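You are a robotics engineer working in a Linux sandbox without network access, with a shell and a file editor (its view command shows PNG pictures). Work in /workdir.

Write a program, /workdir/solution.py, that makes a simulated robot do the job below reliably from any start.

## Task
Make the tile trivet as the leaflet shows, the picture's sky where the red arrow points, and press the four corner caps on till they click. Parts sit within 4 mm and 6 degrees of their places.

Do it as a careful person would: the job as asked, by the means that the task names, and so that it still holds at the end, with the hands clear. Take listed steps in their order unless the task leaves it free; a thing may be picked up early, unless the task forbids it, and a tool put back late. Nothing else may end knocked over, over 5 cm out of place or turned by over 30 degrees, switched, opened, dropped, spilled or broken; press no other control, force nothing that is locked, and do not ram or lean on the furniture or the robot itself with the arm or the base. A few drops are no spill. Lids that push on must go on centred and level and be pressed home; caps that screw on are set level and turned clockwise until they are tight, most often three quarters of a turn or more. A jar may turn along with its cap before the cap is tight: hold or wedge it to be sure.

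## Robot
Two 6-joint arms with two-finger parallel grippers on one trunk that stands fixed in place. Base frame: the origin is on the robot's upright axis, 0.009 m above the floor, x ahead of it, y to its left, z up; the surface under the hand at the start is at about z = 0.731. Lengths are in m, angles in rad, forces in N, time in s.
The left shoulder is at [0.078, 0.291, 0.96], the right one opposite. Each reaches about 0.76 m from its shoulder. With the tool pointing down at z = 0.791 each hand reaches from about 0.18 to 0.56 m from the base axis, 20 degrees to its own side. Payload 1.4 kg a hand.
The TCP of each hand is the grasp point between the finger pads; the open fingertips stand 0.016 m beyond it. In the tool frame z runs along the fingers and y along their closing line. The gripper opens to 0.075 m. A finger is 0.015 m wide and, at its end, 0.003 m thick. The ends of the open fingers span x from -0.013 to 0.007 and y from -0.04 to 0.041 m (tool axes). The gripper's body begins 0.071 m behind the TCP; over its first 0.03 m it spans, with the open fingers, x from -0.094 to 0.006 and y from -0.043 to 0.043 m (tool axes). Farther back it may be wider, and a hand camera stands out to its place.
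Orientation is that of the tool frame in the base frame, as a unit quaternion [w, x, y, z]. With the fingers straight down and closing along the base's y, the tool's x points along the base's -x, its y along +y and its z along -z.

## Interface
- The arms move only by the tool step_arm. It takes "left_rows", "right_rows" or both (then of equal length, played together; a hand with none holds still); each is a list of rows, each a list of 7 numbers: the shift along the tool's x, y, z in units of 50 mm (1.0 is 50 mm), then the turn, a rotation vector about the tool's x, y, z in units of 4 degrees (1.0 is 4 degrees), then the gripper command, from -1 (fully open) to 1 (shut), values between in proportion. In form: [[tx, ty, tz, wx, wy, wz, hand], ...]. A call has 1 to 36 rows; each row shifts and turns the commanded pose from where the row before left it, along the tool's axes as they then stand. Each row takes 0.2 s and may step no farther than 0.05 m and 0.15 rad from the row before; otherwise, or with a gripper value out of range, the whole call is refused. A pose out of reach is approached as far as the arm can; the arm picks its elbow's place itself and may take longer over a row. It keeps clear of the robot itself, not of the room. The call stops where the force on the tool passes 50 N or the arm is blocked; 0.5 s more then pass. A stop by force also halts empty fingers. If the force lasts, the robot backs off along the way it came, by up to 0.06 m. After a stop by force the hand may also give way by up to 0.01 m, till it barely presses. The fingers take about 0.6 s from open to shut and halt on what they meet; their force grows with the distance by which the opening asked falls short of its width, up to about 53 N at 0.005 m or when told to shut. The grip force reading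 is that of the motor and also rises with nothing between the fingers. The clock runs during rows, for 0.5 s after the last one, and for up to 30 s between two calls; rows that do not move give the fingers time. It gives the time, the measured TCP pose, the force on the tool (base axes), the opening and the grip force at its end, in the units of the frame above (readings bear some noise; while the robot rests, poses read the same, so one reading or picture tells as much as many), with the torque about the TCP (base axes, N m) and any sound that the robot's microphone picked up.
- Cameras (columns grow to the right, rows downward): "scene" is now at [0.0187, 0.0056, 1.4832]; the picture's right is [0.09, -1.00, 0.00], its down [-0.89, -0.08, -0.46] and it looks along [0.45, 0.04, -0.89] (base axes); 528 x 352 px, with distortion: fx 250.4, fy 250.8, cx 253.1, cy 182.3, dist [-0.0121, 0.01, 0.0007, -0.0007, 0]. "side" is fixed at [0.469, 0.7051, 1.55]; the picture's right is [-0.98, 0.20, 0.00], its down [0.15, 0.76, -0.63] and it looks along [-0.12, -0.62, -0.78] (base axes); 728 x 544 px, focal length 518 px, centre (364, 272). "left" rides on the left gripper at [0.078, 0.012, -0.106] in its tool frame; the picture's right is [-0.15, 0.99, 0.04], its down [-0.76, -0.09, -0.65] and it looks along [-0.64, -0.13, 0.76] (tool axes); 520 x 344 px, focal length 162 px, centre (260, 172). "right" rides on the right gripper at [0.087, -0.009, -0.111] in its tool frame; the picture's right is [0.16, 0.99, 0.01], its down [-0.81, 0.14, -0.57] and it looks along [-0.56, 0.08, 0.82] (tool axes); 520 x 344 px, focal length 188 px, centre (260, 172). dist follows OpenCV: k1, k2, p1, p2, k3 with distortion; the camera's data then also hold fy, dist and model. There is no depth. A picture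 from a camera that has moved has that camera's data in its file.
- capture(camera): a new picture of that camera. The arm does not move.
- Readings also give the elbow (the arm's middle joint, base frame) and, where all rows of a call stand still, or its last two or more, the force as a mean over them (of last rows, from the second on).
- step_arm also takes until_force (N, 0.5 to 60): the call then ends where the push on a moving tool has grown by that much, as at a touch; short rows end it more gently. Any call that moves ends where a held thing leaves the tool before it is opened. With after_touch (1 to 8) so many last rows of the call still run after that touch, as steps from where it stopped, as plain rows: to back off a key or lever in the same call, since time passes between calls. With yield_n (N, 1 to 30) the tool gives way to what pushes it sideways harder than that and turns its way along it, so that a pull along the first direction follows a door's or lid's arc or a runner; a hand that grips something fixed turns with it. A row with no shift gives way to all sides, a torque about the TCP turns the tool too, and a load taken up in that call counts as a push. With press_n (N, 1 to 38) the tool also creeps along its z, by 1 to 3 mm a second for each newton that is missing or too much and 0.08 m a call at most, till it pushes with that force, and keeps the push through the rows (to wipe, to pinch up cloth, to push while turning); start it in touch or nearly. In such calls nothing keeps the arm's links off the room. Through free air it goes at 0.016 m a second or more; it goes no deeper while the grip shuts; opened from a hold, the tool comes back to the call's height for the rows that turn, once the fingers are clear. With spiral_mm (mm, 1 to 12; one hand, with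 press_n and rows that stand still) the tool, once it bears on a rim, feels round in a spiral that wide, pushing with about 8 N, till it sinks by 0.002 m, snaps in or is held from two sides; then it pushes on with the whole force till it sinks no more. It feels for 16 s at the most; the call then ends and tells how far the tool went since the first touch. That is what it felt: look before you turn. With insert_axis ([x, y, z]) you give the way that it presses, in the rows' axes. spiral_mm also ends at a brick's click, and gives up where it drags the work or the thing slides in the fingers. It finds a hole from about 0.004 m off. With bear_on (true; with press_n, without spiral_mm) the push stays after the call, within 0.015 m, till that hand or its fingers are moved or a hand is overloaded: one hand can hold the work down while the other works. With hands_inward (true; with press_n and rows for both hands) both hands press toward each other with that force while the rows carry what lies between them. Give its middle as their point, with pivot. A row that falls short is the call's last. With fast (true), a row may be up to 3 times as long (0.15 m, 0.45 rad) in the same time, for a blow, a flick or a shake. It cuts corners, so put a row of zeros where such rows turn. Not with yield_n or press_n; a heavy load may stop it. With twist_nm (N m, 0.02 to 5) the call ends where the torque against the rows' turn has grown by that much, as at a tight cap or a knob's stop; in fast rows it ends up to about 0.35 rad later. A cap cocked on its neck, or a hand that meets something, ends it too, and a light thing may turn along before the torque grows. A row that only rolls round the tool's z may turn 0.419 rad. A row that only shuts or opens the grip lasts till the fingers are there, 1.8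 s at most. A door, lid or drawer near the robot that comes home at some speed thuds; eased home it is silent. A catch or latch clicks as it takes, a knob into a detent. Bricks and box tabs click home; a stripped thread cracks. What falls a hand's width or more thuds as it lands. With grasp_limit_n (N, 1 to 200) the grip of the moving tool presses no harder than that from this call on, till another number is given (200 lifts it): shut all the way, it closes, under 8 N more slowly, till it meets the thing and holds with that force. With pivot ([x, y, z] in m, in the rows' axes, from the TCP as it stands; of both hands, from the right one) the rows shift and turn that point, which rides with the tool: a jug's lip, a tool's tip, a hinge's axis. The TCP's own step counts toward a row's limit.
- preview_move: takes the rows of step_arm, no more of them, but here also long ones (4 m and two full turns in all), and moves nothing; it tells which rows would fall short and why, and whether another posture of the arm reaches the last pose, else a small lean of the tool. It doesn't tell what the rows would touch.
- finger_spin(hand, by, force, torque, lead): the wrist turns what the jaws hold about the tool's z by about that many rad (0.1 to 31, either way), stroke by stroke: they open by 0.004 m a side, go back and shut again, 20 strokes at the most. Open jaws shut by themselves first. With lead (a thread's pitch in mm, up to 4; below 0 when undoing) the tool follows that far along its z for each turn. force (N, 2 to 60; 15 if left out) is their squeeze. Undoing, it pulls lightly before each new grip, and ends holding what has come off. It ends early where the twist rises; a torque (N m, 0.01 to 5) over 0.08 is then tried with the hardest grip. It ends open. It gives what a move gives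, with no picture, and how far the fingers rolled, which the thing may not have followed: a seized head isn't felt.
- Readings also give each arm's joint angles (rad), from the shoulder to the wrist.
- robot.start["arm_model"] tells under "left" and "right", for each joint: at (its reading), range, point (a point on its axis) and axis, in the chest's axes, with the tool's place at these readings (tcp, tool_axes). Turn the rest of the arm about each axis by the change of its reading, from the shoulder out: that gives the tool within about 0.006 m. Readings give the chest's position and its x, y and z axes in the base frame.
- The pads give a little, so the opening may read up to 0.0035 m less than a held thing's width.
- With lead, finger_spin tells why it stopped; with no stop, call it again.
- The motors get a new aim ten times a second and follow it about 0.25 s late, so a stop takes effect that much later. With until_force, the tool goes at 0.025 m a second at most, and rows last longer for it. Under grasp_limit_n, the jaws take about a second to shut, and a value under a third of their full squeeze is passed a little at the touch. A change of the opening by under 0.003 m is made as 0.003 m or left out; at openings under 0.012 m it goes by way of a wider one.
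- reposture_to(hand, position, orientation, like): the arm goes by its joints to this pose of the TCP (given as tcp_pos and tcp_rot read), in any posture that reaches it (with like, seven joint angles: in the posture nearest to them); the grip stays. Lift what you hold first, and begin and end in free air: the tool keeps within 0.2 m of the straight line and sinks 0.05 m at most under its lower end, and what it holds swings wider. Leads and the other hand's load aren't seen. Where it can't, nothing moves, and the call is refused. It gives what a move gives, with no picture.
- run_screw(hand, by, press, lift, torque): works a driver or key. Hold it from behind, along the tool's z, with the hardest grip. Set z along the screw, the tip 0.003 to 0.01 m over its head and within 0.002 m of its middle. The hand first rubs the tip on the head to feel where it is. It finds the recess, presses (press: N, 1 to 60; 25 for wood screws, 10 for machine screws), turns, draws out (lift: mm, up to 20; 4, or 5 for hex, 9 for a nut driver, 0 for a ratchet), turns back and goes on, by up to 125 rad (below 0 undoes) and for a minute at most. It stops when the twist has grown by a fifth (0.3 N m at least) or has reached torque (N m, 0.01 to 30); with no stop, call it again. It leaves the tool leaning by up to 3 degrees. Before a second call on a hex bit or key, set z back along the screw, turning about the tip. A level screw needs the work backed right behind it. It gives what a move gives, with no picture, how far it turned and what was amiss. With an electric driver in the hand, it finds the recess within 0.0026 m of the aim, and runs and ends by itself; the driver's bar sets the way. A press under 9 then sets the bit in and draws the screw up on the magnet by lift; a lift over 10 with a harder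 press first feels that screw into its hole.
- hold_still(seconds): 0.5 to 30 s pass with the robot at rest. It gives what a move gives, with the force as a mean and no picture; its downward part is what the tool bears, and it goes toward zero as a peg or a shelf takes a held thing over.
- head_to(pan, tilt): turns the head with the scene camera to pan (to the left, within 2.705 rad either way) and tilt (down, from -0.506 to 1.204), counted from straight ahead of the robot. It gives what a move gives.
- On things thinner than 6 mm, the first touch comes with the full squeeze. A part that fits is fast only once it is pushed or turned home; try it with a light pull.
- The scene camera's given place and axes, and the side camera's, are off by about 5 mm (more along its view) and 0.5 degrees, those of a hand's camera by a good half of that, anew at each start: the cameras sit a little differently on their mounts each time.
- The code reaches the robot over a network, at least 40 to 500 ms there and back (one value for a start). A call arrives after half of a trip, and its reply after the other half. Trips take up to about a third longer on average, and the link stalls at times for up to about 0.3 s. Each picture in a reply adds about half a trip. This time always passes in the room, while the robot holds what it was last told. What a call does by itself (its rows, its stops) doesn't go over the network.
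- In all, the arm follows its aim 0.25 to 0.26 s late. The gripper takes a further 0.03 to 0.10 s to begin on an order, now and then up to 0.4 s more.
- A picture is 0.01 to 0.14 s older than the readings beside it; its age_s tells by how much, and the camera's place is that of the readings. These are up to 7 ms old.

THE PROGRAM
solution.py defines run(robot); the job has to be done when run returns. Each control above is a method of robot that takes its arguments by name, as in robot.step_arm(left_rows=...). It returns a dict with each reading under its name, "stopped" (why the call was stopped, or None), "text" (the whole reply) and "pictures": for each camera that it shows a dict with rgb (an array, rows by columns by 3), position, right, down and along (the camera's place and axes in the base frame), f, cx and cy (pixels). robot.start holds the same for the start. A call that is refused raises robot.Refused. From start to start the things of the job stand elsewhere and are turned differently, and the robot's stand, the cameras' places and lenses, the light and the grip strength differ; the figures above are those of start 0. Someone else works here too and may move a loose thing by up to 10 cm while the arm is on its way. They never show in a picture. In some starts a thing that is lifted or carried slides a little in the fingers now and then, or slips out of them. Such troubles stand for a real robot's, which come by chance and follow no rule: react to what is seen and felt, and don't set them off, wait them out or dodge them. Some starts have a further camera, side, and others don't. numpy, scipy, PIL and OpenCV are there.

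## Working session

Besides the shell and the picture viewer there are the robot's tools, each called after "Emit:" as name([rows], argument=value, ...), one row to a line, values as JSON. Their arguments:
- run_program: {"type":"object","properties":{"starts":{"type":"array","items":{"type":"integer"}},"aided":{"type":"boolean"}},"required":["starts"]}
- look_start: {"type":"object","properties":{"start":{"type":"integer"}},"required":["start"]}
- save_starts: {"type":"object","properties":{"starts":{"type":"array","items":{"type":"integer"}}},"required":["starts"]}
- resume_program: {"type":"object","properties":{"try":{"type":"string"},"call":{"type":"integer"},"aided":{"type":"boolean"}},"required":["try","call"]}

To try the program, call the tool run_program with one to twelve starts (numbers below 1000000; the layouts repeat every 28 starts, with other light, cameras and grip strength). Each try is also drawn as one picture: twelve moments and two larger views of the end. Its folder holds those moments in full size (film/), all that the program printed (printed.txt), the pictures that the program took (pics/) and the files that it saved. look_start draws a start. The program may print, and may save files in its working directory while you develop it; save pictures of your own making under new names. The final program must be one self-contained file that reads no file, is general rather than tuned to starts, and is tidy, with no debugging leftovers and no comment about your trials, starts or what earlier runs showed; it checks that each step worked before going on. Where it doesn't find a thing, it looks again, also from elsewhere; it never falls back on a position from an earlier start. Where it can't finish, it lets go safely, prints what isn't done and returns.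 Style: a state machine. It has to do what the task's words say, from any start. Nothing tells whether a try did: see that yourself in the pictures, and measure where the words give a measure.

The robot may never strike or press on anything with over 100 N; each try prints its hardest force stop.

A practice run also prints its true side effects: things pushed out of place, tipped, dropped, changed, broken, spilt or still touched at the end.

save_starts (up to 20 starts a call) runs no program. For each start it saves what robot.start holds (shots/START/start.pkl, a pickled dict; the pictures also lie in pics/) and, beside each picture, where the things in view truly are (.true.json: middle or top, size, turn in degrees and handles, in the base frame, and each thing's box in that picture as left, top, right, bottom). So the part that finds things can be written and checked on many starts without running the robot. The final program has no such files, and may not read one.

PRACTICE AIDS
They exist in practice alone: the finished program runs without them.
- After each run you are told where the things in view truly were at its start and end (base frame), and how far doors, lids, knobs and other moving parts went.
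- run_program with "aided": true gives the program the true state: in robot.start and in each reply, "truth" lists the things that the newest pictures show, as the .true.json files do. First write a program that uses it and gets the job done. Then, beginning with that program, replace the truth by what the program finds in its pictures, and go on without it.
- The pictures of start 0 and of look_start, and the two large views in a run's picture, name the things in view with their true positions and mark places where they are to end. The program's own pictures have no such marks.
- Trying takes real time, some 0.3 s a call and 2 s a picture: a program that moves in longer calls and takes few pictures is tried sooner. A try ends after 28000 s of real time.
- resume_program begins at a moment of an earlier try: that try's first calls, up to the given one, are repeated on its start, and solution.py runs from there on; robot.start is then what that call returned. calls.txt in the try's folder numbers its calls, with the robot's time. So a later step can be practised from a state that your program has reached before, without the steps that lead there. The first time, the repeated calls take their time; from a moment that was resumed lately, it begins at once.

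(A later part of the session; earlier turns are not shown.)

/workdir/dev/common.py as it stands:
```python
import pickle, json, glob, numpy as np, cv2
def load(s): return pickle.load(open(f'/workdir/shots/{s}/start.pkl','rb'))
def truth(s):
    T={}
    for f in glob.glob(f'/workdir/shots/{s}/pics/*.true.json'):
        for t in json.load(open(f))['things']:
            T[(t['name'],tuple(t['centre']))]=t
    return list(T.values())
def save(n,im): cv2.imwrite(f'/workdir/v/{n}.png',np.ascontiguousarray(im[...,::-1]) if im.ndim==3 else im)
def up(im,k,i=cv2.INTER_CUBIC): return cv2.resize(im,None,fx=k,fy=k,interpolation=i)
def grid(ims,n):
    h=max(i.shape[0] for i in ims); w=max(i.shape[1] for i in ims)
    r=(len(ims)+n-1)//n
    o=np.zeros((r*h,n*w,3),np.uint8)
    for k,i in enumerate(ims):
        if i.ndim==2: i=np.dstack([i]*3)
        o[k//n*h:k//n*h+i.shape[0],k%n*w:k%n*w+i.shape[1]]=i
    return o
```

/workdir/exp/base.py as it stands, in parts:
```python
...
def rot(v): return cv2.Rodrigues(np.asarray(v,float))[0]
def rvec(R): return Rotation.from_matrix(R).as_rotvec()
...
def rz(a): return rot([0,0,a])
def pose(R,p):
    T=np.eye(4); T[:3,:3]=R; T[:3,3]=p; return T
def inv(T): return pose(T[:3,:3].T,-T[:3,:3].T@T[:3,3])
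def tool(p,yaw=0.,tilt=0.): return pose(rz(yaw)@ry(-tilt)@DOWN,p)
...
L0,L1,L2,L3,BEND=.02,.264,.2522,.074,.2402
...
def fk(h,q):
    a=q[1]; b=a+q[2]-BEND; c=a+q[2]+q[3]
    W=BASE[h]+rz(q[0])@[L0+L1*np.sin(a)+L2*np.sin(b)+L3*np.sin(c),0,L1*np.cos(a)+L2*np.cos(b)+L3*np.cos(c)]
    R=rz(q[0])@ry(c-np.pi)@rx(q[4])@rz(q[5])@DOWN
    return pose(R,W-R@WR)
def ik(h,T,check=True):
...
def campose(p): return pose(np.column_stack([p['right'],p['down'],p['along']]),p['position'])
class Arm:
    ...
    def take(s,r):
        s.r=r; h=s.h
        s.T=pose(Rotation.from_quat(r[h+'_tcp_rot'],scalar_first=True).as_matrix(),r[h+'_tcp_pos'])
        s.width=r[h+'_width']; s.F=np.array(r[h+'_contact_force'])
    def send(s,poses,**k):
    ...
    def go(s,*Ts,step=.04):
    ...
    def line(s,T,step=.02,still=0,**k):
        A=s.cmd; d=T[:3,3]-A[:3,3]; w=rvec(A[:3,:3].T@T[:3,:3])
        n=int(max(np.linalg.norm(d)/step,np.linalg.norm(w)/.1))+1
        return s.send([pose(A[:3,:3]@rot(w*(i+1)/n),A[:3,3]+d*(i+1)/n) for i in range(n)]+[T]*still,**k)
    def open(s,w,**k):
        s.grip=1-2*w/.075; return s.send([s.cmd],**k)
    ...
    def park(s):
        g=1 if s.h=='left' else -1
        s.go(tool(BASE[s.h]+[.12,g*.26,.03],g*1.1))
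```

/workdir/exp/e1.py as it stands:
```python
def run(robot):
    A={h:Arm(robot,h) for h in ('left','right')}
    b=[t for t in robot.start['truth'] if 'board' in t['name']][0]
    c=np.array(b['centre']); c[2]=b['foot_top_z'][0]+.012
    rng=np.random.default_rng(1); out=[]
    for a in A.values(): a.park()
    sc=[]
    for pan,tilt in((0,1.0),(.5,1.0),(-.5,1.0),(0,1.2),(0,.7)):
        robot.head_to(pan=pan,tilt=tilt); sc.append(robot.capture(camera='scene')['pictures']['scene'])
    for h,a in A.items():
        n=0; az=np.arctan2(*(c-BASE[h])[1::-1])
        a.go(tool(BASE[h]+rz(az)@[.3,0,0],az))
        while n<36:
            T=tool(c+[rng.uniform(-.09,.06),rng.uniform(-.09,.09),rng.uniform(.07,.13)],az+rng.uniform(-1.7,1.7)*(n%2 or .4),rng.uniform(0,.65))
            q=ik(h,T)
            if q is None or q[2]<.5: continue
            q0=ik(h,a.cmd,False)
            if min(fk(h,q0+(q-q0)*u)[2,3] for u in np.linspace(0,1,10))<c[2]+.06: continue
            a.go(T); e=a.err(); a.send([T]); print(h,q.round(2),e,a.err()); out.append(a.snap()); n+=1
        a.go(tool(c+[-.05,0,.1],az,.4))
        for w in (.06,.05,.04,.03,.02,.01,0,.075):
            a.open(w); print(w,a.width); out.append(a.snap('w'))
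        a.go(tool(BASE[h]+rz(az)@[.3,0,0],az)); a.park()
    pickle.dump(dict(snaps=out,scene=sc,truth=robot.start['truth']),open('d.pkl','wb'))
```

View /workdir/v/a.png

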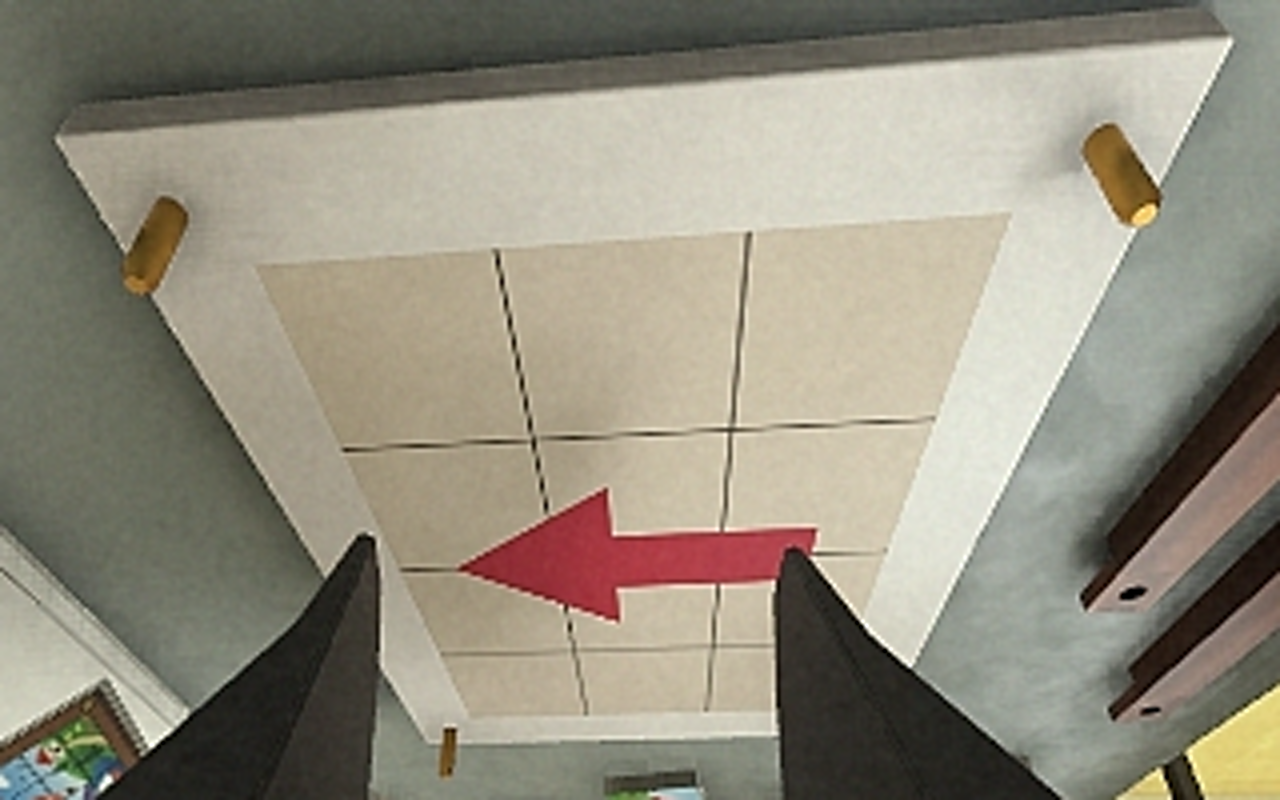

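```bash
cd /workdir/dev; python3 -c "
from common import *
np.set_printoptions(precision=3,suppress=True,linewidth=200)
M=[]
for s in range(28):
    T={t['name']:t for t in truth(s)}
    M.append(T['trivet board']['size']+T['long rail']['size']+T['short rail']['size']+T['sun tile']['size'])
M=np.array(M); m=M.mean(0); print(m/m[9]*48, m/m[9]*50, M[:,0].min(),M[:,0].max())
d=pickle.load(open('../runs/004_start21/d.pkl','rb'))
im=d['snaps'][45]['pic']['rgb']
px=np.array([[258,266],[1010,212],[534,439],[731,428],[573,650],[714,647],[468,716]])/4-.375+[110,0]
P=np.array([[-2,1.5],[-2,-1.5],[-1,.5],[-1,-.5],[1,.5],[1,-.5],[2,1.5]])*[-1,1]*48
H=cv2.findHomography(P*[5,-5]+[700,550],px)[0]
o=cv2.warpPerspective(im,H,(1400,1100),flags=cv2.WARP_INVERSE_MAP|cv2.INTER_CUBIC)
save('a',o)
"
```

```text
[242.185 194.185  35.893 234.161  20.06   13.97  186.054  20.06   13.97   48.     48.     10.03 ] [252.276 202.276  37.388 243.918  20.896  14.552 193.806  20.896  14.552  50.     50.     10.448] 0.225 0.262
```

View /workdir/v/a.png

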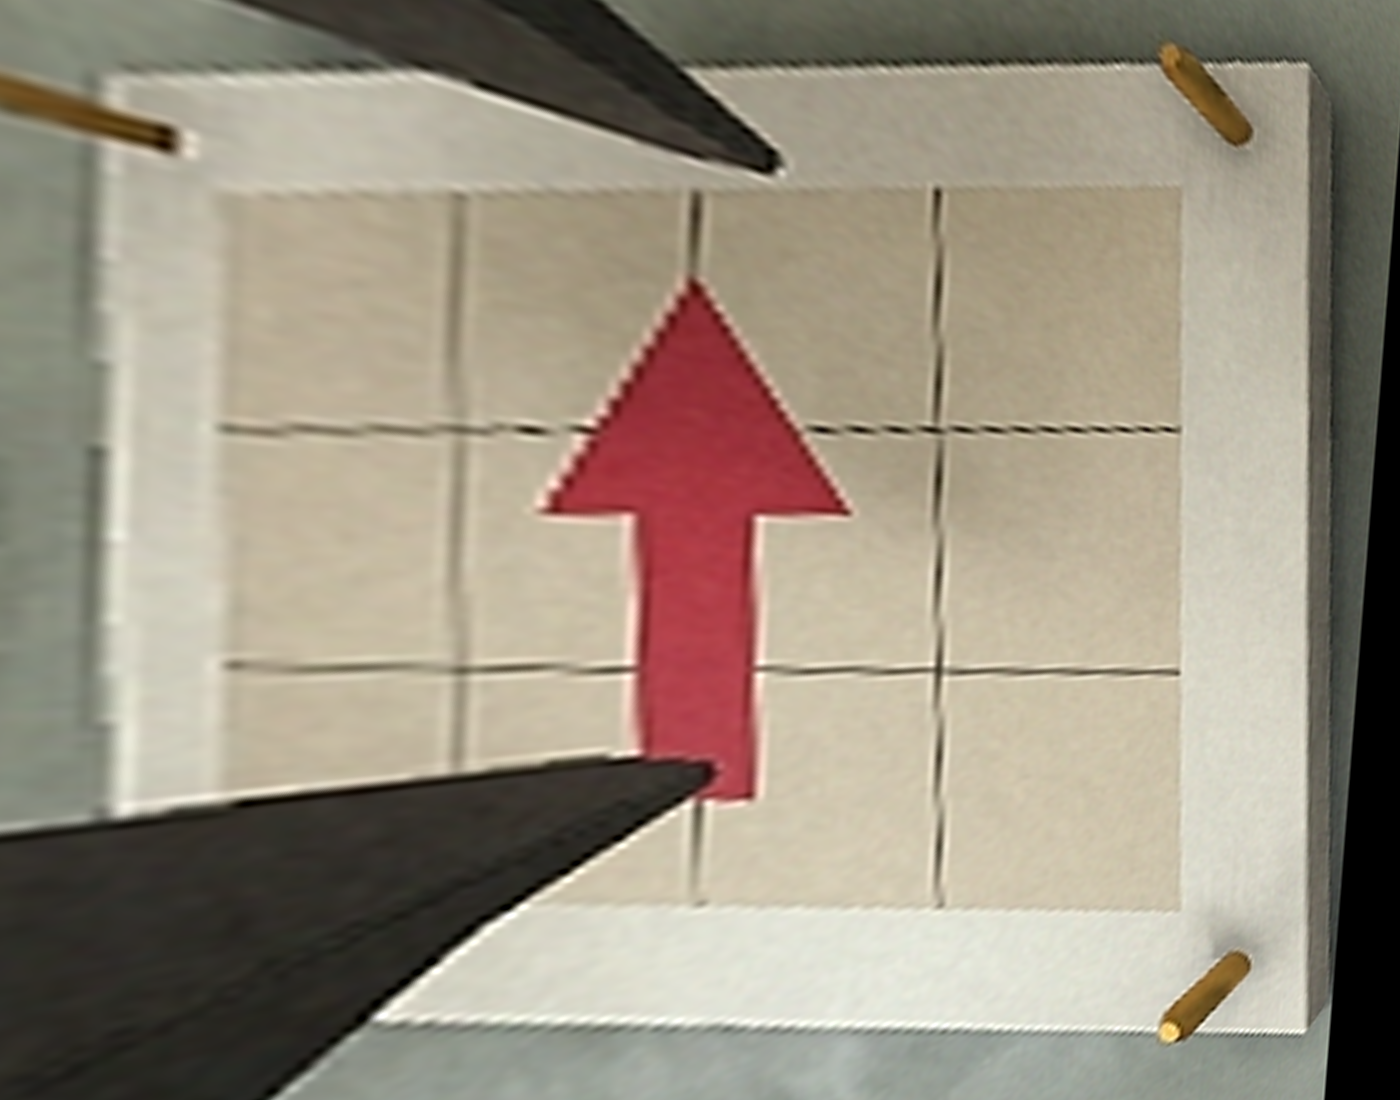

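```bash
cd /workdir/dev; cat > cal.py <<'E'
from common import *
exec(open('/workdir/exp/base.py').read())
from scipy.optimize import least_squares
from scipy.ndimage import gaussian_filter1d
ARROW=np.array([[0,54],[-31,7],[-12,7],[-12,-50],[12,-50],[12,7],[31,7]])/1000
def proj(pic,Pc): return Pc[...,:2]/Pc[...,2:]*pic['f']+[pic['cx']-.5,pic['cy']-.5]
def app(T,P): return P@T[:3,:3].T+T[:3,3]
def seg(a,b,kind,col,tag,step=.003,trim=.002):
    a=np.r_[a,0][:3];b=np.r_[b,0][:3];L=np.linalg.norm(b-a);d=(b-a)/L
    return [np.r_[a+d*t,d,kind,col,tag] for t in np.linspace(trim,L-trim,int(L/step)+1)]
def board_edges():
    E=[]
    def poly(P,col,tag):
        for i in range(len(P)): E.extend(seg(P[i],P[(i+1)%len(P)],0,col,tag+i))
    poly(ARROW,[-.2,-.7,-.68],0)
    sq=np.array([[1,1],[-1,1],[-1,-1],[1,-1]])
    poly(sq*[.096,.072],[-.2,-.4,-.9],10); poly(sq*[.121,.097],[.58,.58,.58],20)
    G=[]
    for i,x in enumerate((-.048,0,.048)): G+=seg([x,-.072],[x,.072],1,[.58]*3,30+i)
    for i,y in enumerate((-.024,.024)): G+=seg([-.096,y],[.096,y],1,[.58]*3,40+i)
    E+=[g for g in G if cv2.pointPolygonTest((ARROW*1000).astype('f'),(g[0]*1000,g[1]*1000),True)<-4]
    return np.array(E)
def measure(pic,T,E,R,mask):
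    Pc=app(T,E[:,:3]); ok=Pc[:,2]>.02; Pc[~ok,2]=1
    u=proj(pic,Pc); t=proj(pic,Pc+1e-4*E[:,3:6]@T[:3,:3].T)-u; t/=np.linalg.norm(t,axis=1)[:,None]
    n=np.c_[t[:,1],-t[:,0]]
    h,w=mask.shape; ok&=(u[:,0]>2)&(u[:,0]<w-3)&(u[:,1]>2)&(u[:,1]<h-3)
    ok[ok]&=mask[u[ok,1].round().astype(int),u[ok,0].round().astype(int)]
    E,u,n=E[ok],u[ok],n[ok]
    s=np.arange(-R-3,R+3.1,.5); g=(u[:,None]+s[None,:,None]*n[:,None]).astype('f')
    pr=cv2.remap(pic['rgb'].astype('f'),g,None,cv2.INTER_LINEAR,borderMode=cv2.BORDER_REPLICATE)
    pr=(pr*E[:,None,7:10]).sum(2)
    r=np.where(E[:,6:7]==0,gaussian_filter1d(pr,1.4,1,order=1),2*gaussian_filter1d(pr,1.4,1,order=2))[:,5:-5]; s=s[5:-5]
    i=r[:,1:-1].argmax(1)+1; j=np.arange(len(i)); a,b,c=r[j,i-1],r[j,i],r[j,i+1]
    ok=(b>2)&(b>=a)&(b>=c); off=s[i]+.25*(a-c)/np.minimum(a-2*b+c,-1e-6)
    return E[ok],(u+off[:,None]*n)[ok],n[ok]
def fit(pic,T,E,mask,Rs=(12,8,4,2,2)):
    for R in Rs:
        e,m,n=measure(pic,T,E,R,mask)
        for it in range(5):
            Pc=app(T,e[:,:3]); r=((m-proj(pic,Pc))*n).sum(1)
            g=pic['f']/Pc[:,2:]*np.c_[n,-(n*Pc[:,:2]).sum(1)/Pc[:,2]]
            J=np.c_[g,np.cross(Pc,g)]; w=1/(1+(r/(R/5))**2)
            d=np.linalg.solve(J.T@(J*w[:,None])+np.eye(6),J.T@(w*r))
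            T=pose(rot(d[3:]),d[:3])@T
    return T,e,r,m,n
def red(im):
    im=im.astype('f'); return (im[...,0]>1.8*im[...,1])&(im[...,0]>110)&(im[...,0]>1.6*im[...,2])
def init(pic,T0,k):
    cs=cv2.findContours(red(pic['rgb']).astype('u1'),cv2.RETR_EXTERNAL,cv2.CHAIN_APPROX_NONE)[0]
    P=np.c_[ARROW*k,np.zeros(7)]
    for c in sorted(cs,key=cv2.contourArea)[::-1][:3]:
        a=cv2.approxPolyDP(c,2.2,True)[:,0].astype(float)
        if len(a)!=7: continue
        u=proj(pic,app(T0,P)); a=min((np.roll(a[::g],i,0) for i in range(7) for g in(1,-1)),key=lambda b:np.std(b-u,0).sum())
        f=lambda x:pose(rot(x[3:]),x[:3])@T0
        o=least_squares(lambda x:np.r_[(proj(pic,app(f(x),P))-a).ravel(),x[:3]/.01,x[3:]/.05],np.zeros(6))
        if o.cost<40: return f(o.x)
def free(pic): return ~cv2.dilate(cv2.morphologyEx((pic['rgb'].max(2)<62).astype('u1'),cv2.MORPH_OPEN,np.ones((4,4))),np.ones((7,7))).astype(bool)
if __name__=='__main__':
  for st in (21,0,10):
    d=pickle.load(open(f'../runs/004_start{st}/d.pkl','rb'))
    b=d['truth'][0]; k=(b['size'][0]+b['size'][1])/.436
    B=pose(rz(np.radians(b['yaw'])),b['centre'][:2]+[b['foot_top_z'][0]+.012*k])
    E=board_edges(); E[:,:3]*=k; out=[]
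    for h in('left','right'):
      S=[s for s in d['snaps'] if s['h']==h and not s['tag']]; good=[]
      for ps in (0,1,2):
        for s in S:
            if 'C' in s: continue
            pic=s['pic']; C0=campose(pic)
            if ps==0: T=init(pic,inv(C0)@B,k)
            else:
                g=min(good,key=lambda g:np.abs(np.subtract(g['q'],s['q'])).sum()); T=inv(C0@inv(campose(g['pic']))@g['C'])@B
            if T is None: continue
            T,e,r,m,n=fit(pic,T,E,free(pic))
            if np.median(abs(r))>.25 or len(r)<150: continue
            s['C']=B@inv(T); s['obs']=(e,m,n); s['r']=r; good.append(s)
      print(st,h,len(good))
      for s in good[:8 if st!=21 else 14]:
            Tt=s['C']@inv(campose(s['pic']))@s['T']
            print(len(s['r']),np.median(abs(s['r'])).round(2),ik(h,s['T']).round(2),((Tt-s['T'])[:3,3]*1000).round(1),np.degrees(rvec(Tt[:3,:3]@s['T'][:3,:3].T)).round(1),np.degrees(rvec(s['T'][:3,:3].T@Tt[:3,:3])).round(1))
      out+=good
    pickle.dump((out,B,k,d['truth']),open(f'cal{st}.pkl','wb'))
E
python3 cal.py
```

```text
21 left 31
714 0.22 [-0.35  0.64  1.56  0.76  0.09  0.43] [ 2.5 -5.3 -2.4] [ 1.1 -1.4  0. ] [-1.  -1.5  0.2]
618 0.25 [-0.35  0.76  1.37  0.83 -0.6  -1.26] [-5.  -1.1 -3.9] [ 1.8 -0.7 -0. ] [-0.4  1.8  0.3]
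738 0.21 [-0.28  0.55  1.64  0.66 -0.46 -0.97] [-4.  -2.5 -2.9] [ 1.7 -0.6  0.2] [-0.9  1.5  0.3]
759 0.18 [-0.81  0.67  1.42  0.77  0.46  0.98] [ 1.7 -5.1 -1.8] [ 0.7 -1.9  0.1] [-0.3 -2.   0. ]
669 0.21 [-0.75  0.46  1.81  0.36  0.37  0.56] [-0.3 -5.7 -1.4] [ 0.6 -1.7  0.3] [-0.8 -1.6  0.2]
727 0.2 [-0.59  0.4   1.78  0.59 -0.06 -0.17] [-2.5 -4.6 -2.9] [ 1.2 -1.4  0.4] [-1.9 -0.2  0.3]
817 0.17 [-0.62  0.17  2.11  0.36  0.29  0.48] [ 1.8 -3.6 -0.7] [ 0.6 -1.5  0.5] [-0.9 -1.4 -0. ]
704 0.14 [-0.48  0.46  1.85  0.63 -0.04 -0.2 ] [-1.  -4.7 -2.7] [ 1.1 -1.4  0.1] [-1.7 -0.3  0.3]
549 0.19 [-0.62  1.06  0.74  1.34 -0.17 -1.56] [-3.1  3.  -3.7] [ 1.4 -1.   0.2] [-0.   1.8 -0.2]
729 0.22 [-0.51  0.7   1.45  0.87  0.1   0.67] [ 2.3 -4.8 -2.8] [ 1.2 -1.5  0. ] [-0.9 -1.7  0.1]
773 0.16 [-0.78  0.72  1.4   0.83  0.41  1.12] [ 2.8 -4.9 -2.1] [ 0.8 -2.   0. ] [-0.1 -2.1 -0. ]
772 0.19 [-0.65  0.54  1.67  0.66  0.11  0.35] [ 0.1 -5.7 -2.7] [ 1.1 -1.6  0.3] [-1.5 -1.2  0.2]
737 0.19 [-0.38  0.59  1.5   0.81 -0.16 -0.57] [-3.  -4.4 -2.3] [ 1.4 -1.1  0.2] [-1.7  0.6  0.3]
534 0.22 [-0.68  0.85  1.17  0.92 -0.03 -0.13] [-2.7 -3.7 -4. ] [ 0.8 -1.6  0.2] [-1.7 -0.5  0.2]
21 right 20
658 0.21 [ 0.82  1.04  0.74  1.09 -0.02 -0.07] [ 2.2 -0.6 -5.1] [-3.4 -1.7  3.3] [ 2.6  1.1 -4.2]
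567 0.23 [ 0.72  0.83  1.03  1.3  -0.24 -1.67] [-0.6  1.9 -4.3] [-2.6 -0.2  4.1] [ 0.4 -2.2 -4.3]
689 0.25 [0.53 0.75 1.28 0.62 0.34 0.55] [ 0.6  1.4 -5.6] [-3.5 -2.   2.7] [ 1.1  2.5 -4.1]
647 0.25 [ 0.65  0.83  1.17  0.72 -0.04 -0.1 ] [ 1.3 -0.8 -3.8] [-3.7 -1.   3.1] [ 2.1  1.1 -4.4]
717 0.2 [ 0.78  0.88  1.04  0.99 -0.04 -0.16] [ 2.3 -0.4 -3.8] [-3.4 -1.1  3.4] [ 2.5  1.  -4.1]
594 0.24 [ 0.81  0.93  0.98  0.78 -0.08 -0.17] [ 2.2 -1.6 -5.2] [-3.7 -1.6  2.9] [ 2.3  0.8 -4.3]
712 0.22 [0.6  0.85 1.19 0.82 0.25 0.71] [ 1.1  1.1 -3.4] [-3.2 -1.7  3.5] [ 1.   2.7 -4.1]
517 0.21 [0.77 0.7  1.48 0.44 0.33 0.51] [ 2.7 -0.4 -6.6] [-3.  -2.9  2.5] [ 1.4  2.4 -4. ]
642 0.21 [0.82 0.95 1.01 1.01 0.05 0.27] [ 2.9 -0.2 -3.9] [-3.1 -1.6  3.6] [ 2.2  2.  -4.1]
668 0.22 [0.74 0.74 1.43 0.57 0.13 0.3 ] [ 1.8 -0.  -4.8] [-3.6 -2.   3.1] [ 1.9  2.2 -4.2]
638 0.2 [0.66 1.16 0.54 1.36 0.07 0.71] [ 1.1  1.4 -2.1] [-2.9 -0.9  4.1] [ 1.   2.6 -4.3]
596 0.19 [ 0.66  0.8   1.31  0.78 -0.08 -0.29] [ 1.3 -0.2 -3.9] [-3.2 -0.6  3.5] [ 2.2  0.5 -4.3]
699 0.22 [0.76 0.69 1.28 1.03 0.16 0.83] [ 3.   0.1 -3.1] [-2.9 -1.9  3.7] [ 1.   2.9 -4. ]
697 0.21 [ 0.87  0.99  0.92  0.94 -0.15 -0.46] [ 2.8 -1.3 -5.1] [-3.7 -1.3  3.2] [ 2.6  0.2 -4.3]
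0 left 36
786 0.19 [-0.32  0.49  1.84  0.63  0.08  0.41] [-4.3 -1.  -1.3] [-0.6 -0.  -3.8] [1.3 0.  3.6]
708 0.12 [-0.39  0.61  1.6   0.91  0.    0.06] [-2.4  1.5 -1.8] [-1.1 -0.2 -3.3] [ 1.  -0.6  3.3]
669 0.18 [-0.33  0.6   1.68  0.68 -0.6  -1.27] [ 2.   1.  -1.7] [-1.  -2.3 -3. ] [-0.2 -0.8  3.8]
682 0.22 [-0.69  0.58  1.62  0.61  0.2   0.52] [-4.   1.4 -3.8] [ 0.7  0.2 -3.6] [0.8 0.3 3.6]
803 0.19 [-0.25  0.41  1.89  0.56 -0.47 -1.  ] [-0.   1.2 -1.1] [-0.2 -2.2 -3.4] [-0.  -0.7  4. ]
624 0.21 [-0.46  0.34  1.97  0.36 -0.26 -0.47] [-1.   3.  -2.1] [ 0.4 -1.7 -3.5] [ 0.4 -0.6  3.8]
693 0.24 [-0.34  0.65  1.57  0.84  0.09  0.85] [-4.7 -2.4 -0.9] [-0.9  0.  -3.7] [1.2 0.5 3.6]
770 0.13 [-0.46  0.17  2.1   0.6   0.13  0.46] [-4.8  0.  -2.3] [-0.2  0.  -3.6] [1.2 0.  3.4]
0 right 33
550 0.23 [0.8  1.04 0.83 1.26 0.62 1.57] [  4.8 -19.6  -5.7] [-4.   4.1 -3.7] [-2.6 -0.2  6.3]
650 0.14 [0.91 0.93 1.11 0.94 0.01 0.06] [  2.5 -17.3  -6.2] [-2.4  2.6 -4.3] [-0.1  3.4  4.4]
753 0.22 [ 0.76  0.78  1.39  0.81 -0.21 -0.87] [  2.6 -13.5  -6.1] [-1.   2.4 -4.2] [2.4 2.2 3.7]
720 0.21 [ 0.97  1.04  0.89  1.05 -0.26 -0.98] [  5.4 -15.6  -8.4] [-1.7  2.1 -4.1] [2.9 2.1 3.4]
763 0.17 [0.64 0.99 0.88 1.04 0.54 1.15] [ -1.3 -15.1  -6.5] [-2.5  5.  -3.4] [-2.7  1.   5.8]
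711 0.16 [ 0.67  0.85  1.25  0.7  -0.03 -0.09] [  0.  -13.9  -6.6] [-0.8  3.6 -4. ] [0.1 3.5 4.2]
591 0.16 [0.78 0.98 1.01 1.1  0.03 0.39] [ -0.5 -13.5  -3.2] [-2.1  2.6 -4.2] [-1.3  2.9  4.3]
782 0.16 [ 0.85  0.7   1.41  0.61 -0.11 -0.25] [  1.6 -15.5  -9.4] [-1.2  3.3 -3.7] [0.8 3.4 3.7]
10 left 36
546 0.14 [-0.67  0.96  0.87  1.13 -0.5  -1.22] [ 0.4 10.7 -8.5] [3.3 2.8 2.9] [ 1.8  2.  -4.5]
729 0.1 [-0.77  0.57  1.51  0.8   0.15  0.51] [ 4.   7.6 -8.7] [1.7 2.  3. ] [-2.   2.3 -2.5]
714 0.14 [-0.84  0.71  1.31  0.75 -0.06 -0.16] [  1.7   7.6 -10.6] [2.6 2.3 2.8] [-0.6  3.4 -2.8]
808 0.11 [-0.89  0.45  1.75  0.45  0.3   0.51] [  5.3   8.8 -11.2] [1.5 2.1 2.7] [-2.1  2.5 -1.8]
724 0.16 [-0.86  0.75  1.22  0.9   0.43  0.98] [ 6.2  9.  -9.2] [1.4 1.6 2.7] [-2.7  1.3 -1.6]
633 0.16 [-0.7   1.07  0.61  1.14  0.07  0.2 ] [ 0.1  6.5 -9.3] [1.7 2.6 2.7] [-1.2  3.1 -2.5]
587 0.14 [-0.79  0.62  1.52  0.41 -0.21 -0.29] [  2.3   9.2 -12.6] [2.5 3.1 2.8] [-0.2  3.5 -3.3]
728 0.18 [-0.6   0.64  1.59  0.52 -0.38 -0.72] [-1.8  7.1 -8.7] [2.6 3.3 2.7] [ 1.   3.1 -3.8]
10 right 34
658 0.17 [ 0.48  0.45  1.65  1.05 -0.24 -1.61] [ 3.4 -2.2 -2. ] [-0.6 -0.1  2.2] [-0.3 -0.5 -2.1]
670 0.21 [ 0.65  0.72  1.47  0.91 -0.04 -0.69] [ 5.6 -0.9 -3. ] [-0.7 -0.1  1.9] [ 0.6 -0.1 -1.9]
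784 0.19 [ 0.62  0.64  1.41  0.97 -0.13 -0.84] [ 3.8  0.8 -2.6] [-0.7  0.1  2.2] [ 0.3 -0.1 -2.3]
784 0.19 [ 0.7   0.61  1.61  0.75 -0.27 -0.99] [ 5.3 -2.  -2.1] [-0.9  0.2  1.9] [ 0.3 -0.1 -2.1]
738 0.25 [ 0.6   0.5   1.75  0.43 -0.21 -0.39] [ 2.5  2.5 -1.2] [-1.3  0.   2.1] [ 0.1  0.2 -2.5]
774 0.17 [ 0.53  0.86  1.09  1.17 -0.    0.02] [ 2.9  4.5 -3.1] [-0.6  0.1  2.1] [ 0.4  0.4 -2.1]
778 0.2 [0.41 0.53 1.71 0.5  0.02 0.05] [ 3.   2.4 -0.9] [-0.9 -0.1  1.9] [ 0.   0.4 -2.1]
798 0.21 [ 0.67  0.64  1.54  0.66 -0.2  -0.59] [ 4.3 -0.1 -2. ] [-1.1  0.1  1.9] [ 0.4  0.2 -2.2]
```

```bash
cd /workdir/dev; cat > cal2.py <<'E'
from cal import *
np.set_printoptions(precision=2,suppress=True,linewidth=200)
acc={}
for st in (21,0,10):
    out,B,k,tr=pickle.load(open(f'cal{st}.pkl','rb'))
    for s in out:
        e,m,n=s['obs']; pic=s['pic']; T=inv(B)@s['C']
        ray=np.c_[(m-[pic['cx']-.5,pic['cy']-.5])/pic['f'],np.ones(len(m))]@T[:3,:3].T
        P=T[:3,3]-ray*(T[2,3]/ray[:,2:]); dd=((P-e[:,:3])[:,:2]*np.c_[e[:,4],-e[:,3]]).sum(1)
        near=np.linalg.norm(P-T[:3,3],axis=1)<.19
        for t,x in zip(e[near,10],dd[near]): acc.setdefault(int(t),[]).append(x*1000/k)
    for h in ('left','right'):
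        S=[s for s in out if s['h']==h]
        X0=inv(S[0]['T'])@campose(S[0]['pic'])
        Q=[ik(h,campose(s['pic'])@inv(X0),False) for s in S]
        sg=[np.clip((ik(h,s['cmd'],False)-q)/.002,-1,1) for s,q in zip(S,Q)]
        def res(x,use):
            x=x*use; r=[]
            for s,q,g in zip(S,Q,sg):
                a=q[1];b=a+q[2]-BEND;c=a+q[2]+q[3]
                t4=np.sin(c)*.12*np.cos(q[4]); t3=t4+.5*np.sin(b); t2=t3+np.sin(a)*.9
                dq=x[:6]+np.array([0,x[18]*t2,x[19]*t3,x[20]*t4,x[21]*np.sin(q[4]),0])+x[22:28]*g+x[29:35]*(q-[0,.7,1.3,.8,0,0])
                T=pose(rot(x[9:12]),x[6:9]); Bc=B@pose(rot(x[15:18]),x[12:15])
                C=inv(B)@s['C']; C[:3,3]*=1+x[28]
                D=inv(fk(h,q+dq)@T)@Bc@C@inv(X0)
                r.append(np.r_[app(D,np.array([.03,0,.08]))*1000-[30,0,80],np.degrees(rvec(D[:3,:3]))*3])
            return np.array(r)
        for name,idx in (('off',np.r_[0:15,17,28]),('+tilt',np.r_[0:18,28]),('+grav',np.r_[0:15,17:22,28]),('+lash',np.r_[0:15,17:29]),('+gain',np.r_[0:15,17:22,28:35])):
            use=np.zeros(35); use[idx]=1
            sd=np.r_[[.03]*6,[.003]*3,[.006]*3,[.001]*3,[.01]*3,[.03]*4,[.01]*6,.01,[.02]*6]
            o=least_squares(lambda x:np.r_[res(x,use).ravel()/.3,x/sd],np.zeros(35),loss='soft_l1',x_scale=sd)
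            r=res(o.x,use); x=o.x
            print(st,h,name,r.std(0)/[1,1,1,3,3,3])
            if name in('+grav',): print('     off',np.degrees(x[:6]),'cam',x[6:9]*1e3,np.degrees(x[9:12]),'B',x[12:15]*1e3,np.degrees(x[17:18]),'g',np.degrees(x[18:22]),'s',x[28:29]*100)
            if name=='+lash': print('     ',np.degrees(x[22:28]))
            if name=='+gain': print('     ',x[29:35]*100)
print({t:round(float(np.median(v)),2) for t,v in sorted(acc.items())})
E
python3 cal2.py
```

```text
21 left off [0.56 0.74 0.47 0.18 0.13 0.17]
21 left +tilt [0.51 0.75 0.32 0.15 0.14 0.14]
21 left +grav [0.6  0.73 0.44 0.17 0.11 0.16]
     off [-0.74 -0.11  0.33 -0.91  2.01  0.56] cam [ 0.2  -4.47 -1.83] [ 0.18 -0.36  0.  ] B [ 0.24  0.54 -0.01] [0.04] g [ 0.19  0.2   1.86 -0.66] s [1.27]
21 left +lash [0.38 0.41 0.45 0.16 0.11 0.12]
      [-0.13 -0.04  0.01 -0.02 -0.03 -0.03]
21 left +gain [0.57 0.7  0.41 0.16 0.1  0.16]
      [-0.86  0.42  0.15 -0.12 -0.02 -0.16]
21 right off [0.7  0.51 0.7  0.16 0.08 0.12]
21 right +tilt [0.46 0.47 0.5  0.15 0.09 0.09]
21 right +grav [0.72 0.47 0.67 0.15 0.08 0.11]
     off [ 0.6   0.12 -0.02  0.45 -2.51  3.79] cam [ 0.88  1.75 -1.14] [-0.1   0.43 -0.08] B [ 3.81 -1.94  0.43] [0.21] g [0.08 0.37 0.99 0.25] s [1.06]
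21 right +lash [0.58 0.48 0.65 0.16 0.08 0.1 ]
      [-0.13 -0.02 -0.03 -0.01 -0.03  0.01]
21 right +gain [0.71 0.5  0.6  0.15 0.07 0.11]
      [-1.56 -0.5   0.87  0.54  0.14  0.05]
0 left off [0.61 0.65 0.58 0.17 0.12 0.16]
0 left +tilt [0.43 0.64 0.37 0.14 0.13 0.13]
0 left +grav [0.61 0.63 0.56 0.16 0.11 0.15]
     off [ 0.18 -0.52  0.39 -0.68 -1.06 -4.03] cam [ 4.16 -1.39 -1.8 ] [ 0.01 -0.11  0.08] B [-0.42 -0.43  0.89] [-0.29] g [ 0.32  0.33  3.99 -0.66] s [0.69]
0 left +lash [0.42 0.5  0.59 0.16 0.11 0.12]
      [-0.12 -0.04 -0.   -0.01  0.   -0.01]
0 left +gain [0.59 0.62 0.53 0.15 0.1  0.15]
      [-0.51 -0.21  0.13 -0.35  0.94 -0.09]
0 right off [0.88 0.97 0.89 0.18 0.14 0.16]
0 right +tilt [0.63 0.86 0.46 0.14 0.13 0.11]
0 right +grav [0.87 0.94 0.89 0.14 0.12 0.16]
     off [-1.29 -0.59  1.19  2.21  0.29 -3.95] cam [ 1.78  0.23 -0.86] [0.16 0.02 0.06] B [ 0.83 -5.58  0.29] [-1.16] g [0.35 0.04 4.59 0.01] s [1.25]
0 right +lash [0.64 0.66 0.75 0.16 0.11 0.15]
      [-0.15 -0.04 -0.01 -0.   -0.07 -0.  ]
0 right +gain [0.79 0.95 0.86 0.15 0.11 0.17]
      [-1.47  0.07  0.61  0.58 -0.25 -0.06]
10 left off [0.7  0.78 0.8  0.15 0.15 0.17]
10 left +tilt [0.65 0.82 0.48 0.13 0.14 0.13]
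10 left +grav [0.7  0.78 0.74 0.14 0.12 0.16]
     off [ 0.79 -0.34  0.88  2.03  0.7   2.4 ] cam [ 0.7  -1.37  0.74] [-0.01  0.3  -0.04] B [-5.12 -5.15  0.58] [0.42] g [ 0.37 -0.38  4.55 -0.36] s [1.48]
10 left +lash [0.55 0.62 0.65 0.12 0.11 0.13]
      [-0.12 -0.05 -0.    0.   -0.04 -0.07]
10 left +gain [0.67 0.75 0.69 0.13 0.12 0.17]
      [-1.24  1.15  0.18  0.3   2.81 -0.12]
10 right off [0.67 0.73 0.86 0.14 0.16 0.17]
10 right +tilt [0.55 0.59 0.5  0.12 0.19 0.14]
10 right +grav [0.65 0.73 0.8  0.13 0.18 0.16]
     off [ 0.2  -0.86  2.14 -0.47 -0.44  1.39] cam [-3.11  3.16 -1.87] [-0.01  0.02 -0.07] B [ 0.27 -2.67 -0.13] [-0.52] g [ 0.52 -2.26  2.33  0.01] s [1.51]
10 right +lash [0.49 0.39 0.64 0.12 0.18 0.13]
      [-0.16  0.04  0.01  0.02 -0.02 -0.02]
10 right +gain [0.65 0.74 0.69 0.12 0.14 0.15]
      [-1.11  0.45  1.36  0.19  0.09 -0.  ]
{0: 0.37, 1: -0.12, 2: -0.13, 3: 0.41, 4: -0.41, 5: -0.11, 6: 0.06, 10: 0.19, 11: 0.14, 12: 0.04, 13: 0.09, 20: -0.5, 21: -0.05, 22: -0.01, 23: -0.11, 30: -0.07, 31: 0.08, 32: 0.25, 40: 0.15, 41: -0.05}
```

```bash
cd /workdir/dev; cat > cal3.py <<'E'
from cal import *
np.set_printoptions(precision=2,suppress=True,linewidth=220)
tags=[0,1,2,3,4,5,6,10,11,12,13,20,21,22,23,30,31,32,40,41]
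for st in (21,0,10):
    out,B,k,tr=pickle.load(open(f'cal{st}.pkl','rb'))
    for h in ('left','right'):
      for useK in (0,1):
        S=[s for s in out if s['h']==h]; Ts=[inv(s['C'])@B for s in S]
        x=np.zeros(25); sd=np.r_[np.array([.03,5,5,.02,.02])*(useK+1e-6),[1e-3]*15,1e-6,1e-3,1e-6,1e-6,1e-3]
        def res(s,T,x):
            e,m,n=s['obs']; pic=s['pic']; o=x[5:][np.searchsorted(tags,e[:,10])]
            Pc=app(T,e[:,:3]+o[:,None]*np.c_[e[:,4],-e[:,3],0*o]); v=Pc[:,:2]/Pc[:,2:]
            v=v*(1+x[3]*(v*v).sum(1)[:,None])*[1,1+x[4]]
            return ((m-(v*pic['f']*(1+x[0])+[259.5+x[1],171.5+x[2]]))*n).sum(1)
        for it in range(6):
            H=np.diag(1/sd**2); g=x/sd**2; keep=[]; rr=[]
            for s,T in zip(S,Ts):
                r=res(s,T,x); w=1/(1+(r/.3)**2); rr.append(r)
                A=np.array([(res(s,pose(rot(d[3:]),d[:3])@T,x)-r)/1e-6 for d in np.eye(6)*1e-6]).T
                C=np.array([(res(s,T,x+d)-r)/1e-6 for d in np.eye(25)*1e-6]).T
                Ai=np.linalg.solve(A.T@(A*w[:,None]),A.T*w); C2=C-A@(Ai@C); r2=r-A@(Ai@r)
                H+=C2.T@(C2*w[:,None]); g=g+C2.T@(w*r2); keep.append((Ai@r,Ai@C))
            dx=-np.linalg.solve(H,g); x+=dx
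            Ts=[pose(rot(-(a+c@dx)[3:]),-(a+c@dx)[:3])@T for T,(a,c) in zip(Ts,keep)]
        print(st,h,np.median(abs(np.concatenate(rr))).round(3),x[:5]*[100,1,1,100,100],x[5:]*1000/k if useK else '')
E
python3 cal3.py
```

```text
21 left 0.089 [-0. -0.  0. -0.  0.] 
21 left 0.089 [-0.29 -0.   -0.8  -0.05  0.3 ] [ 0.35 -0.22 -0.1   0.07 -0.56 -0.22 -0.08 -0.11 -0.02 -0.37 -0.47 -1.3  -0.76 -0.61 -1.44 -0.    0.02  0.    0.    0.02]
21 right 0.105 [-0.  0.  0. -0.  0.] 
21 right 0.104 [-0.23  0.09 -0.42 -0.1   0.12] [ 0.54 -0.13  0.03  0.22 -0.48 -0.16  0.16  0.14 -0.02 -0.28 -0.37 -1.06 -1.3  -0.7  -0.87 -0.   -0.02  0.    0.   -0.1 ]
0 left 0.093 [-0.  0.  0. -0. -0.] 
0 left 0.092 [-0.37 -0.02 -0.35 -0.1  -0.09] [ 0.41 -0.16 -0.05  0.12 -0.55 -0.14 -0.07 -0.16 -0.01 -0.35 -0.58 -1.29 -0.66 -0.69 -1.57 -0.    0.03  0.   -0.    0.01]
0 right 0.099 [-0. -0.  0.  0.  0.] 
0 right 0.098 [-0.59 -0.12 -1.23  0.01  0.07] [ 0.5  -0.07 -0.01  0.18 -0.49 -0.13  0.09  0.02 -0.03 -0.32 -0.43 -1.24 -1.2  -0.63 -0.96 -0.    0.02  0.    0.   -0.05]
10 left 0.08 [ 0.  0. -0. -0. -0.] 
10 left 0.08 [-0.37 -0.01 -0.69 -0.12 -0.2 ] [-0.   -0.54 -0.48 -0.21 -0.84 -0.52 -0.47 -0.16 -0.08 -0.36 -0.55 -0.88 -0.31 -0.37 -1.3  -0.    0.01  0.    0.    0.02]
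10 right 0.099 [-0.  0.  0. -0.  0.] 
10 right 0.099 [-0.45  0.09 -1.09 -0.06  0.21] [ 0.36 -0.14 -0.07  0.12 -0.53 -0.15 -0.02 -0.14 -0.05 -0.37 -0.5  -1.23 -0.85 -0.68 -1.28 -0.    0.    0.   -0.    0.04]
```

```bash
cd /workdir; cat > exp/e2.py <<'E'
def run(robot):
    A={h:Arm(robot,h) for h in ('left','right')}
    b=[t for t in robot.start['truth'] if 'board' in t['name']][0]
    c=np.array(b['centre']); c[2]=b['foot_top_z'][0]+.012
    rng=np.random.default_rng(1); out=[]
    A['right'].park(); a=A['left']
    T0=tool(c+[.05,0,.07],-.1,.3)
    def at(d): return pose(T0[:3,:3],T0[:3,3]+np.array(d)/1000)
    def snap(tag):
        s=a.snap(tag); s['F']=a.F; s['M']=a.r['left_wrist_torque']; out.append(s)
    a.go(T0); snap('0')
    p=np.zeros(3)
    for ax in range(3):
        for d in [.5]*8+[-.5]*14+[.5]*6:
            p[ax]+=d; a.line(at(p)); snap('step%d'%ax)
    for i in range(16):
        p=rng.uniform(-2,2,3)
        a.send([at(p+[-6,6,8]),at(p+[-6,6,8]),at(p+[-3,3,4]),at(p+[-1,1,1.3]),at(p),at(p)]); snap('uni')
    for i in range(16):
        p=rng.uniform(-2,2,3); q=ik('left',at(p))
        P=[]
        for m in (1,-.75,.55,-.4,.28,-.18,.1,0): P+=[fk('left',q+m*np.array([.012,.012,-.015,.02,.02,.02]))]*2
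        a.send(P); snap('dith')
    for i in range(16):
        p=rng.uniform(-2,2,3)
        a.send([at(p),at(p)]); snap('direct')
    for i in range(4):
        a.send([a.cmd]*5); snap('still')
    for i in range(4):
        a.take(robot.hold_still(seconds=1.5)); snap('hold')
    for i in range(5):
        p=rng.uniform(-2,2,3)
        a.line(at(p+[0,0,10])); a.line(at(p));snap('top')
        a.line(at(p+[0,0,-5]),step=.002);snap('d5')
        a.line(at(p+[0,0,-15]),step=.003);snap('d15')
    pickle.dump(dict(snaps=out,truth=robot.start['truth']),open('d.pkl','wb'))
E
cat exp/base.py exp/e2.py > solution.py
cd dev; python3 - <<'E'
s=open('cal.py').read()
s=s.replace("[[0,54],[-31,7],[-12,7],[-12,-50],[12,-50],[12,7],[31,7]]","[[0,54.8],[-31.3,7.25],[-11.8,7.25],[-11.8,-50.5],[11.8,-50.5],[11.8,7.25],[31.3,7.25]]").replace("[.096,.072]","[.0965,.0724]").replace("(-.048,0,.048)","(-.0484,0,.0484)").replace("(-.024,.024)","(-.0242,.0242)")
open('cal.py','w').write(s)
E
cat > fine.py <<'E'
from cal import *
import sys
np.set_printoptions(precision=2,suppress=True,linewidth=200)
for f in sys.argv[1:]:
    d=pickle.load(open(f+'/d.pkl','rb')); b=d['truth'][0]; k=(b['size'][0]+b['size'][1])/.436
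    B=pose(rz(np.radians(b['yaw'])),b['centre'][:2]+[b['foot_top_z'][0]+.012*k])
    E=board_edges(); E[:,:3]*=k; S=d['snaps']; g=None; R={}
    for s in S:
        pic=s['pic']; C0=campose(pic)
        T=init(pic,inv(C0)@B,k) if g is None else inv(C0@inv(campose(g['pic']))@g['C'])@B
        T,e,r,m,n=fit(pic,T,E,free(pic),(8,4,2,2)); s['C']=B@inv(T); g=s
        Tt=s['C']@inv(campose(S[0]['pic']))@S[0]['T']
        s['v']=np.r_[s['cmd'][:3,3]*1e3,s['T'][:3,3]*1e3,Tt[:3,3]*1e3,np.degrees(rvec(Tt[:3,:3]@s['cmd'][:3,:3].T))]
        R.setdefault(s['tag'],[]).append(s['v'])
    m=np.mean([s['v']-np.r_[np.tile(s['v'][:3],3),0,0,0] for s in S],0)+np.r_[np.tile(S[0]['v'][:3],3),0,0,0]
    R={t:np.array(v)-m for t,v in R.items()}
    for t,v in R.items():
        if t[:4]=='step':
            ax=int(t[4])
            for j in range(3): print(t,' '.join('%4.1f'%x for x in v[:,3*j+ax]))
        e=v[:,6:9]-v[:,:3]
        print(t,'true-cmd',e.mean(0),e.std(0),'true-read',(v[:,6:9]-v[:,3:6]).std(0),'rot',v[:,9:].std(0))
    print((R['d5']-R['top'])[:,6:9].ravel()); print((R['d15']-R['top'])[:,6:9].ravel())
E
```

```text
(no output)
```

Emit:
run_program(starts=[21,10], aided=true)

```text
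start 21: the program ran to its end; ended at 311 s after 318 calls; force stops 0; side effects: none; picture: runs/005_start21/film.png
truly, at the start (base frame, m): trivet board middle [0.463, 0.075, 0.76], turned -91.0 degrees; short rail middle [0.378, 0.373, 0.749], turned -93.0 degrees; long rail middle [0.25, 0.076, 0.749], turned -92.0 degrees; short rail middle [0.343, -0.194, 0.749], turned -95.0 degrees; long rail middle [0.294, -0.009, 0.749], turned -94.0 degrees; sun tile middle [0.42, -0.132, 0.747], turned 84.0 degrees; cloud tile middle [0.306, 0.275, 0.747], turned 152.0 degrees; balloon tile middle [0.571, -0.242, 0.747], turned -99.0 degrees; birds tile middle [0.645, 0.305, 0.747], turned 24.0 degrees; peak tile middle [0.546, 0.353, 0.747], turned 96.0 degrees; ridge tile middle [0.588, -0.144, 0.747], turned -11.0 degrees; basket tile middle [0.519, -0.339, 0.747], turned -25.0 degrees; house tile middle [0.462, 0.299, 0.747], turned 100.0 degrees; swan tile middle [0.474, -0.232, 0.747], turned 6.0 degrees; boat tile middle [0.438, 0.368, 0.747], turned 88.0 degrees; fir tile middle [0.502, 0.44, 0.747], turned -78.0 degrees
truly, at the end (base frame, m): trivet board middle [0.463, 0.075, 0.76], turned -91.0 degrees; short rail middle [0.378, 0.373, 0.749], turned -93.0 degrees; long rail middle [0.25, 0.076, 0.749], turned -92.0 degrees; short rail middle [0.343, -0.194, 0.749], turned -95.0 degrees; long rail middle [0.294, -0.009, 0.749], turned -94.0 degrees; sun tile middle [0.42, -0.132, 0.747], turned 84.0 degrees; cloud tile middle [0.306, 0.275, 0.747], turned 152.0 degrees; balloon tile middle [0.571, -0.242, 0.747], turned -99.0 degrees; birds tile middle [0.645, 0.305, 0.747], turned 24.0 degrees; peak tile middle [0.546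, 0.353, 0.747], turned 96.0 degrees; ridge tile middle [0.588, -0.144, 0.747], turned -11.0 degrees; basket tile middle [0.519, -0.339, 0.747], turned -25.0 degrees; house tile middle [0.462, 0.299, 0.747], turned 100.0 degrees; swan tile middle [0.474, -0.232, 0.747], turned 6.0 degrees; boat tile middle [0.438, 0.368, 0.747], turned 88.0 degrees; fir tile middle [0.502, 0.44, 0.747], turned -78.0 degrees

start 10: the program crashed; ended at 2 s after 1 calls; force stops 0; side effects: none; picture: runs/005_start10/film.png
truly, at the start (base frame, m): trivet board middle [0.45, -0.06, 0.757], turned -82.0 degrees; short rail middle [0.347, 0.275, 0.746], turned 110.0 degrees; long rail middle [0.281, -0.036, 0.746], turned -84.0 degrees; short rail middle [0.331, -0.101, 0.746], turned 99.0 degrees; long rail middle [0.354, -0.459, 0.746], turned 94.0 degrees; sun tile middle [0.28, 0.173, 0.744], turned 17.0 degrees; cloud tile middle [0.563, 0.16, 0.744], turned 113.0 degrees; balloon tile middle [0.595, -0.203, 0.744], turned 130.0 degrees; birds tile middle [0.494, 0.15, 0.744], turned 7.0 degrees; peak tile middle [0.438, -0.249, 0.744], turned -93.0 degrees; ridge tile middle [0.428, -0.338, 0.744], turned 94.0 degrees; basket tile middle [0.287, -0.409, 0.744], turned -15.0 degrees; house tile middle [0.541, -0.401, 0.744], turned 113.0 degrees; swan tile middle [0.576, -0.539, 0.744], turned 151.0 degrees; boat tile middle [0.364, 0.108, 0.744], turned -104.0 degrees; fir tile middle [0.447, 0.288, 0.744], turned 107.0 degrees
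truly, at the end (base frame, m): trivet board middle [0.45, -0.06, 0.757], turned -82.0 degrees; short rail middle [0.347, 0.275, 0.746], turned 110.0 degrees; long rail middle [0.281, -0.036, 0.746], turned -84.0 degrees; short rail middle [0.331, -0.101, 0.746], turned 99.0 degrees; long rail middle [0.354, -0.459, 0.746], turned 94.0 degrees; sun tile middle [0.28, 0.173, 0.744], turned 17.0 degrees; cloud tile middle [0.563, 0.16, 0.744], turned 113.0 degrees; balloon tile middle [0.595, -0.203, 0.744], turned 130.0 degrees; birds tile middle [0.494, 0.15, 0.744], turned 7.0 degrees; peak tile middle [0.438, -0.249, 0.744], turned -93.0 degrees; ridge tile middle [0.428, -0.338, 0.744], turned 94.0 degrees; basket tile middle [0.287, -0.409, 0.744], turned -15.0 degrees; house tile middle [0.541, -0.401, 0.744], turned 113.0 degrees; swan tile middle [0.576, -0.539, 0.744], turned 151.0 degrees; boat tile middle [0.364, 0.108, 0.744], turned -104.0 degrees; fir tile middle [0.447, 0.288, 0.744], turned 107.0 degrees
Traceback (most recent call last):
  File "solution.py", line 86, in run
    a.go(T0); snap('0')
    ~~~~^^^^
  File "solution.py", line 57, in go
    P=[A]+[fk(s.h,q0+(q1-q0)*(i+1)/n) for i in range(n)]
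                      ~~^~~
TypeError: unsupported operand type(s) for -: 'NoneType' and 'float'
```

```bash
cd /workdir/dev; python3 fine.py ../runs/005*
```

```text
Traceback (most recent call last):
  File "/workdir/dev/fine.py", line 5, in <module>
    d=pickle.load(open(f+'/d.pkl','rb')); b=d['truth'][0]; k=(b['size'][0]+b['size'][1])/.436
                  ~~~~^^^^^^^^^^^^^^^^^
FileNotFoundError: [Errno 2] No such file or directory: '../runs/005_start10/d.pkl'
```

```bash
cd /workdir/dev; python3 fine.py ../runs/005_start21
```

```text
Traceback (most recent call last):
  File "/workdir/dev/fine.py", line 11, in <module>
    T,e,r,m,n=fit(pic,T,E,free(pic),(8,4,2,2)); s['C']=B@inv(T); g=s
              ~~~^^^^^^^^^^^^^^^^^^^^^^^^^^^^^
  File "/workdir/dev/cal.py", line 39, in fit
    e,m,n=measure(pic,T,E,R,mask)
          ~~~~~~~^^^^^^^^^^^^^^^^
  File "/workdir/dev/cal.py", line 24, in measure
    Pc=app(T,E[:,:3]); ok=Pc[:,2]>.02; Pc[~ok,2]=1
  File "/workdir/dev/cal.py", line 7, in app
    def app(T,P): return P@T[:3,:3].T+T[:3,3]
                           ~^^^^^^^
TypeError: 'NoneType' object is not subscriptable
```

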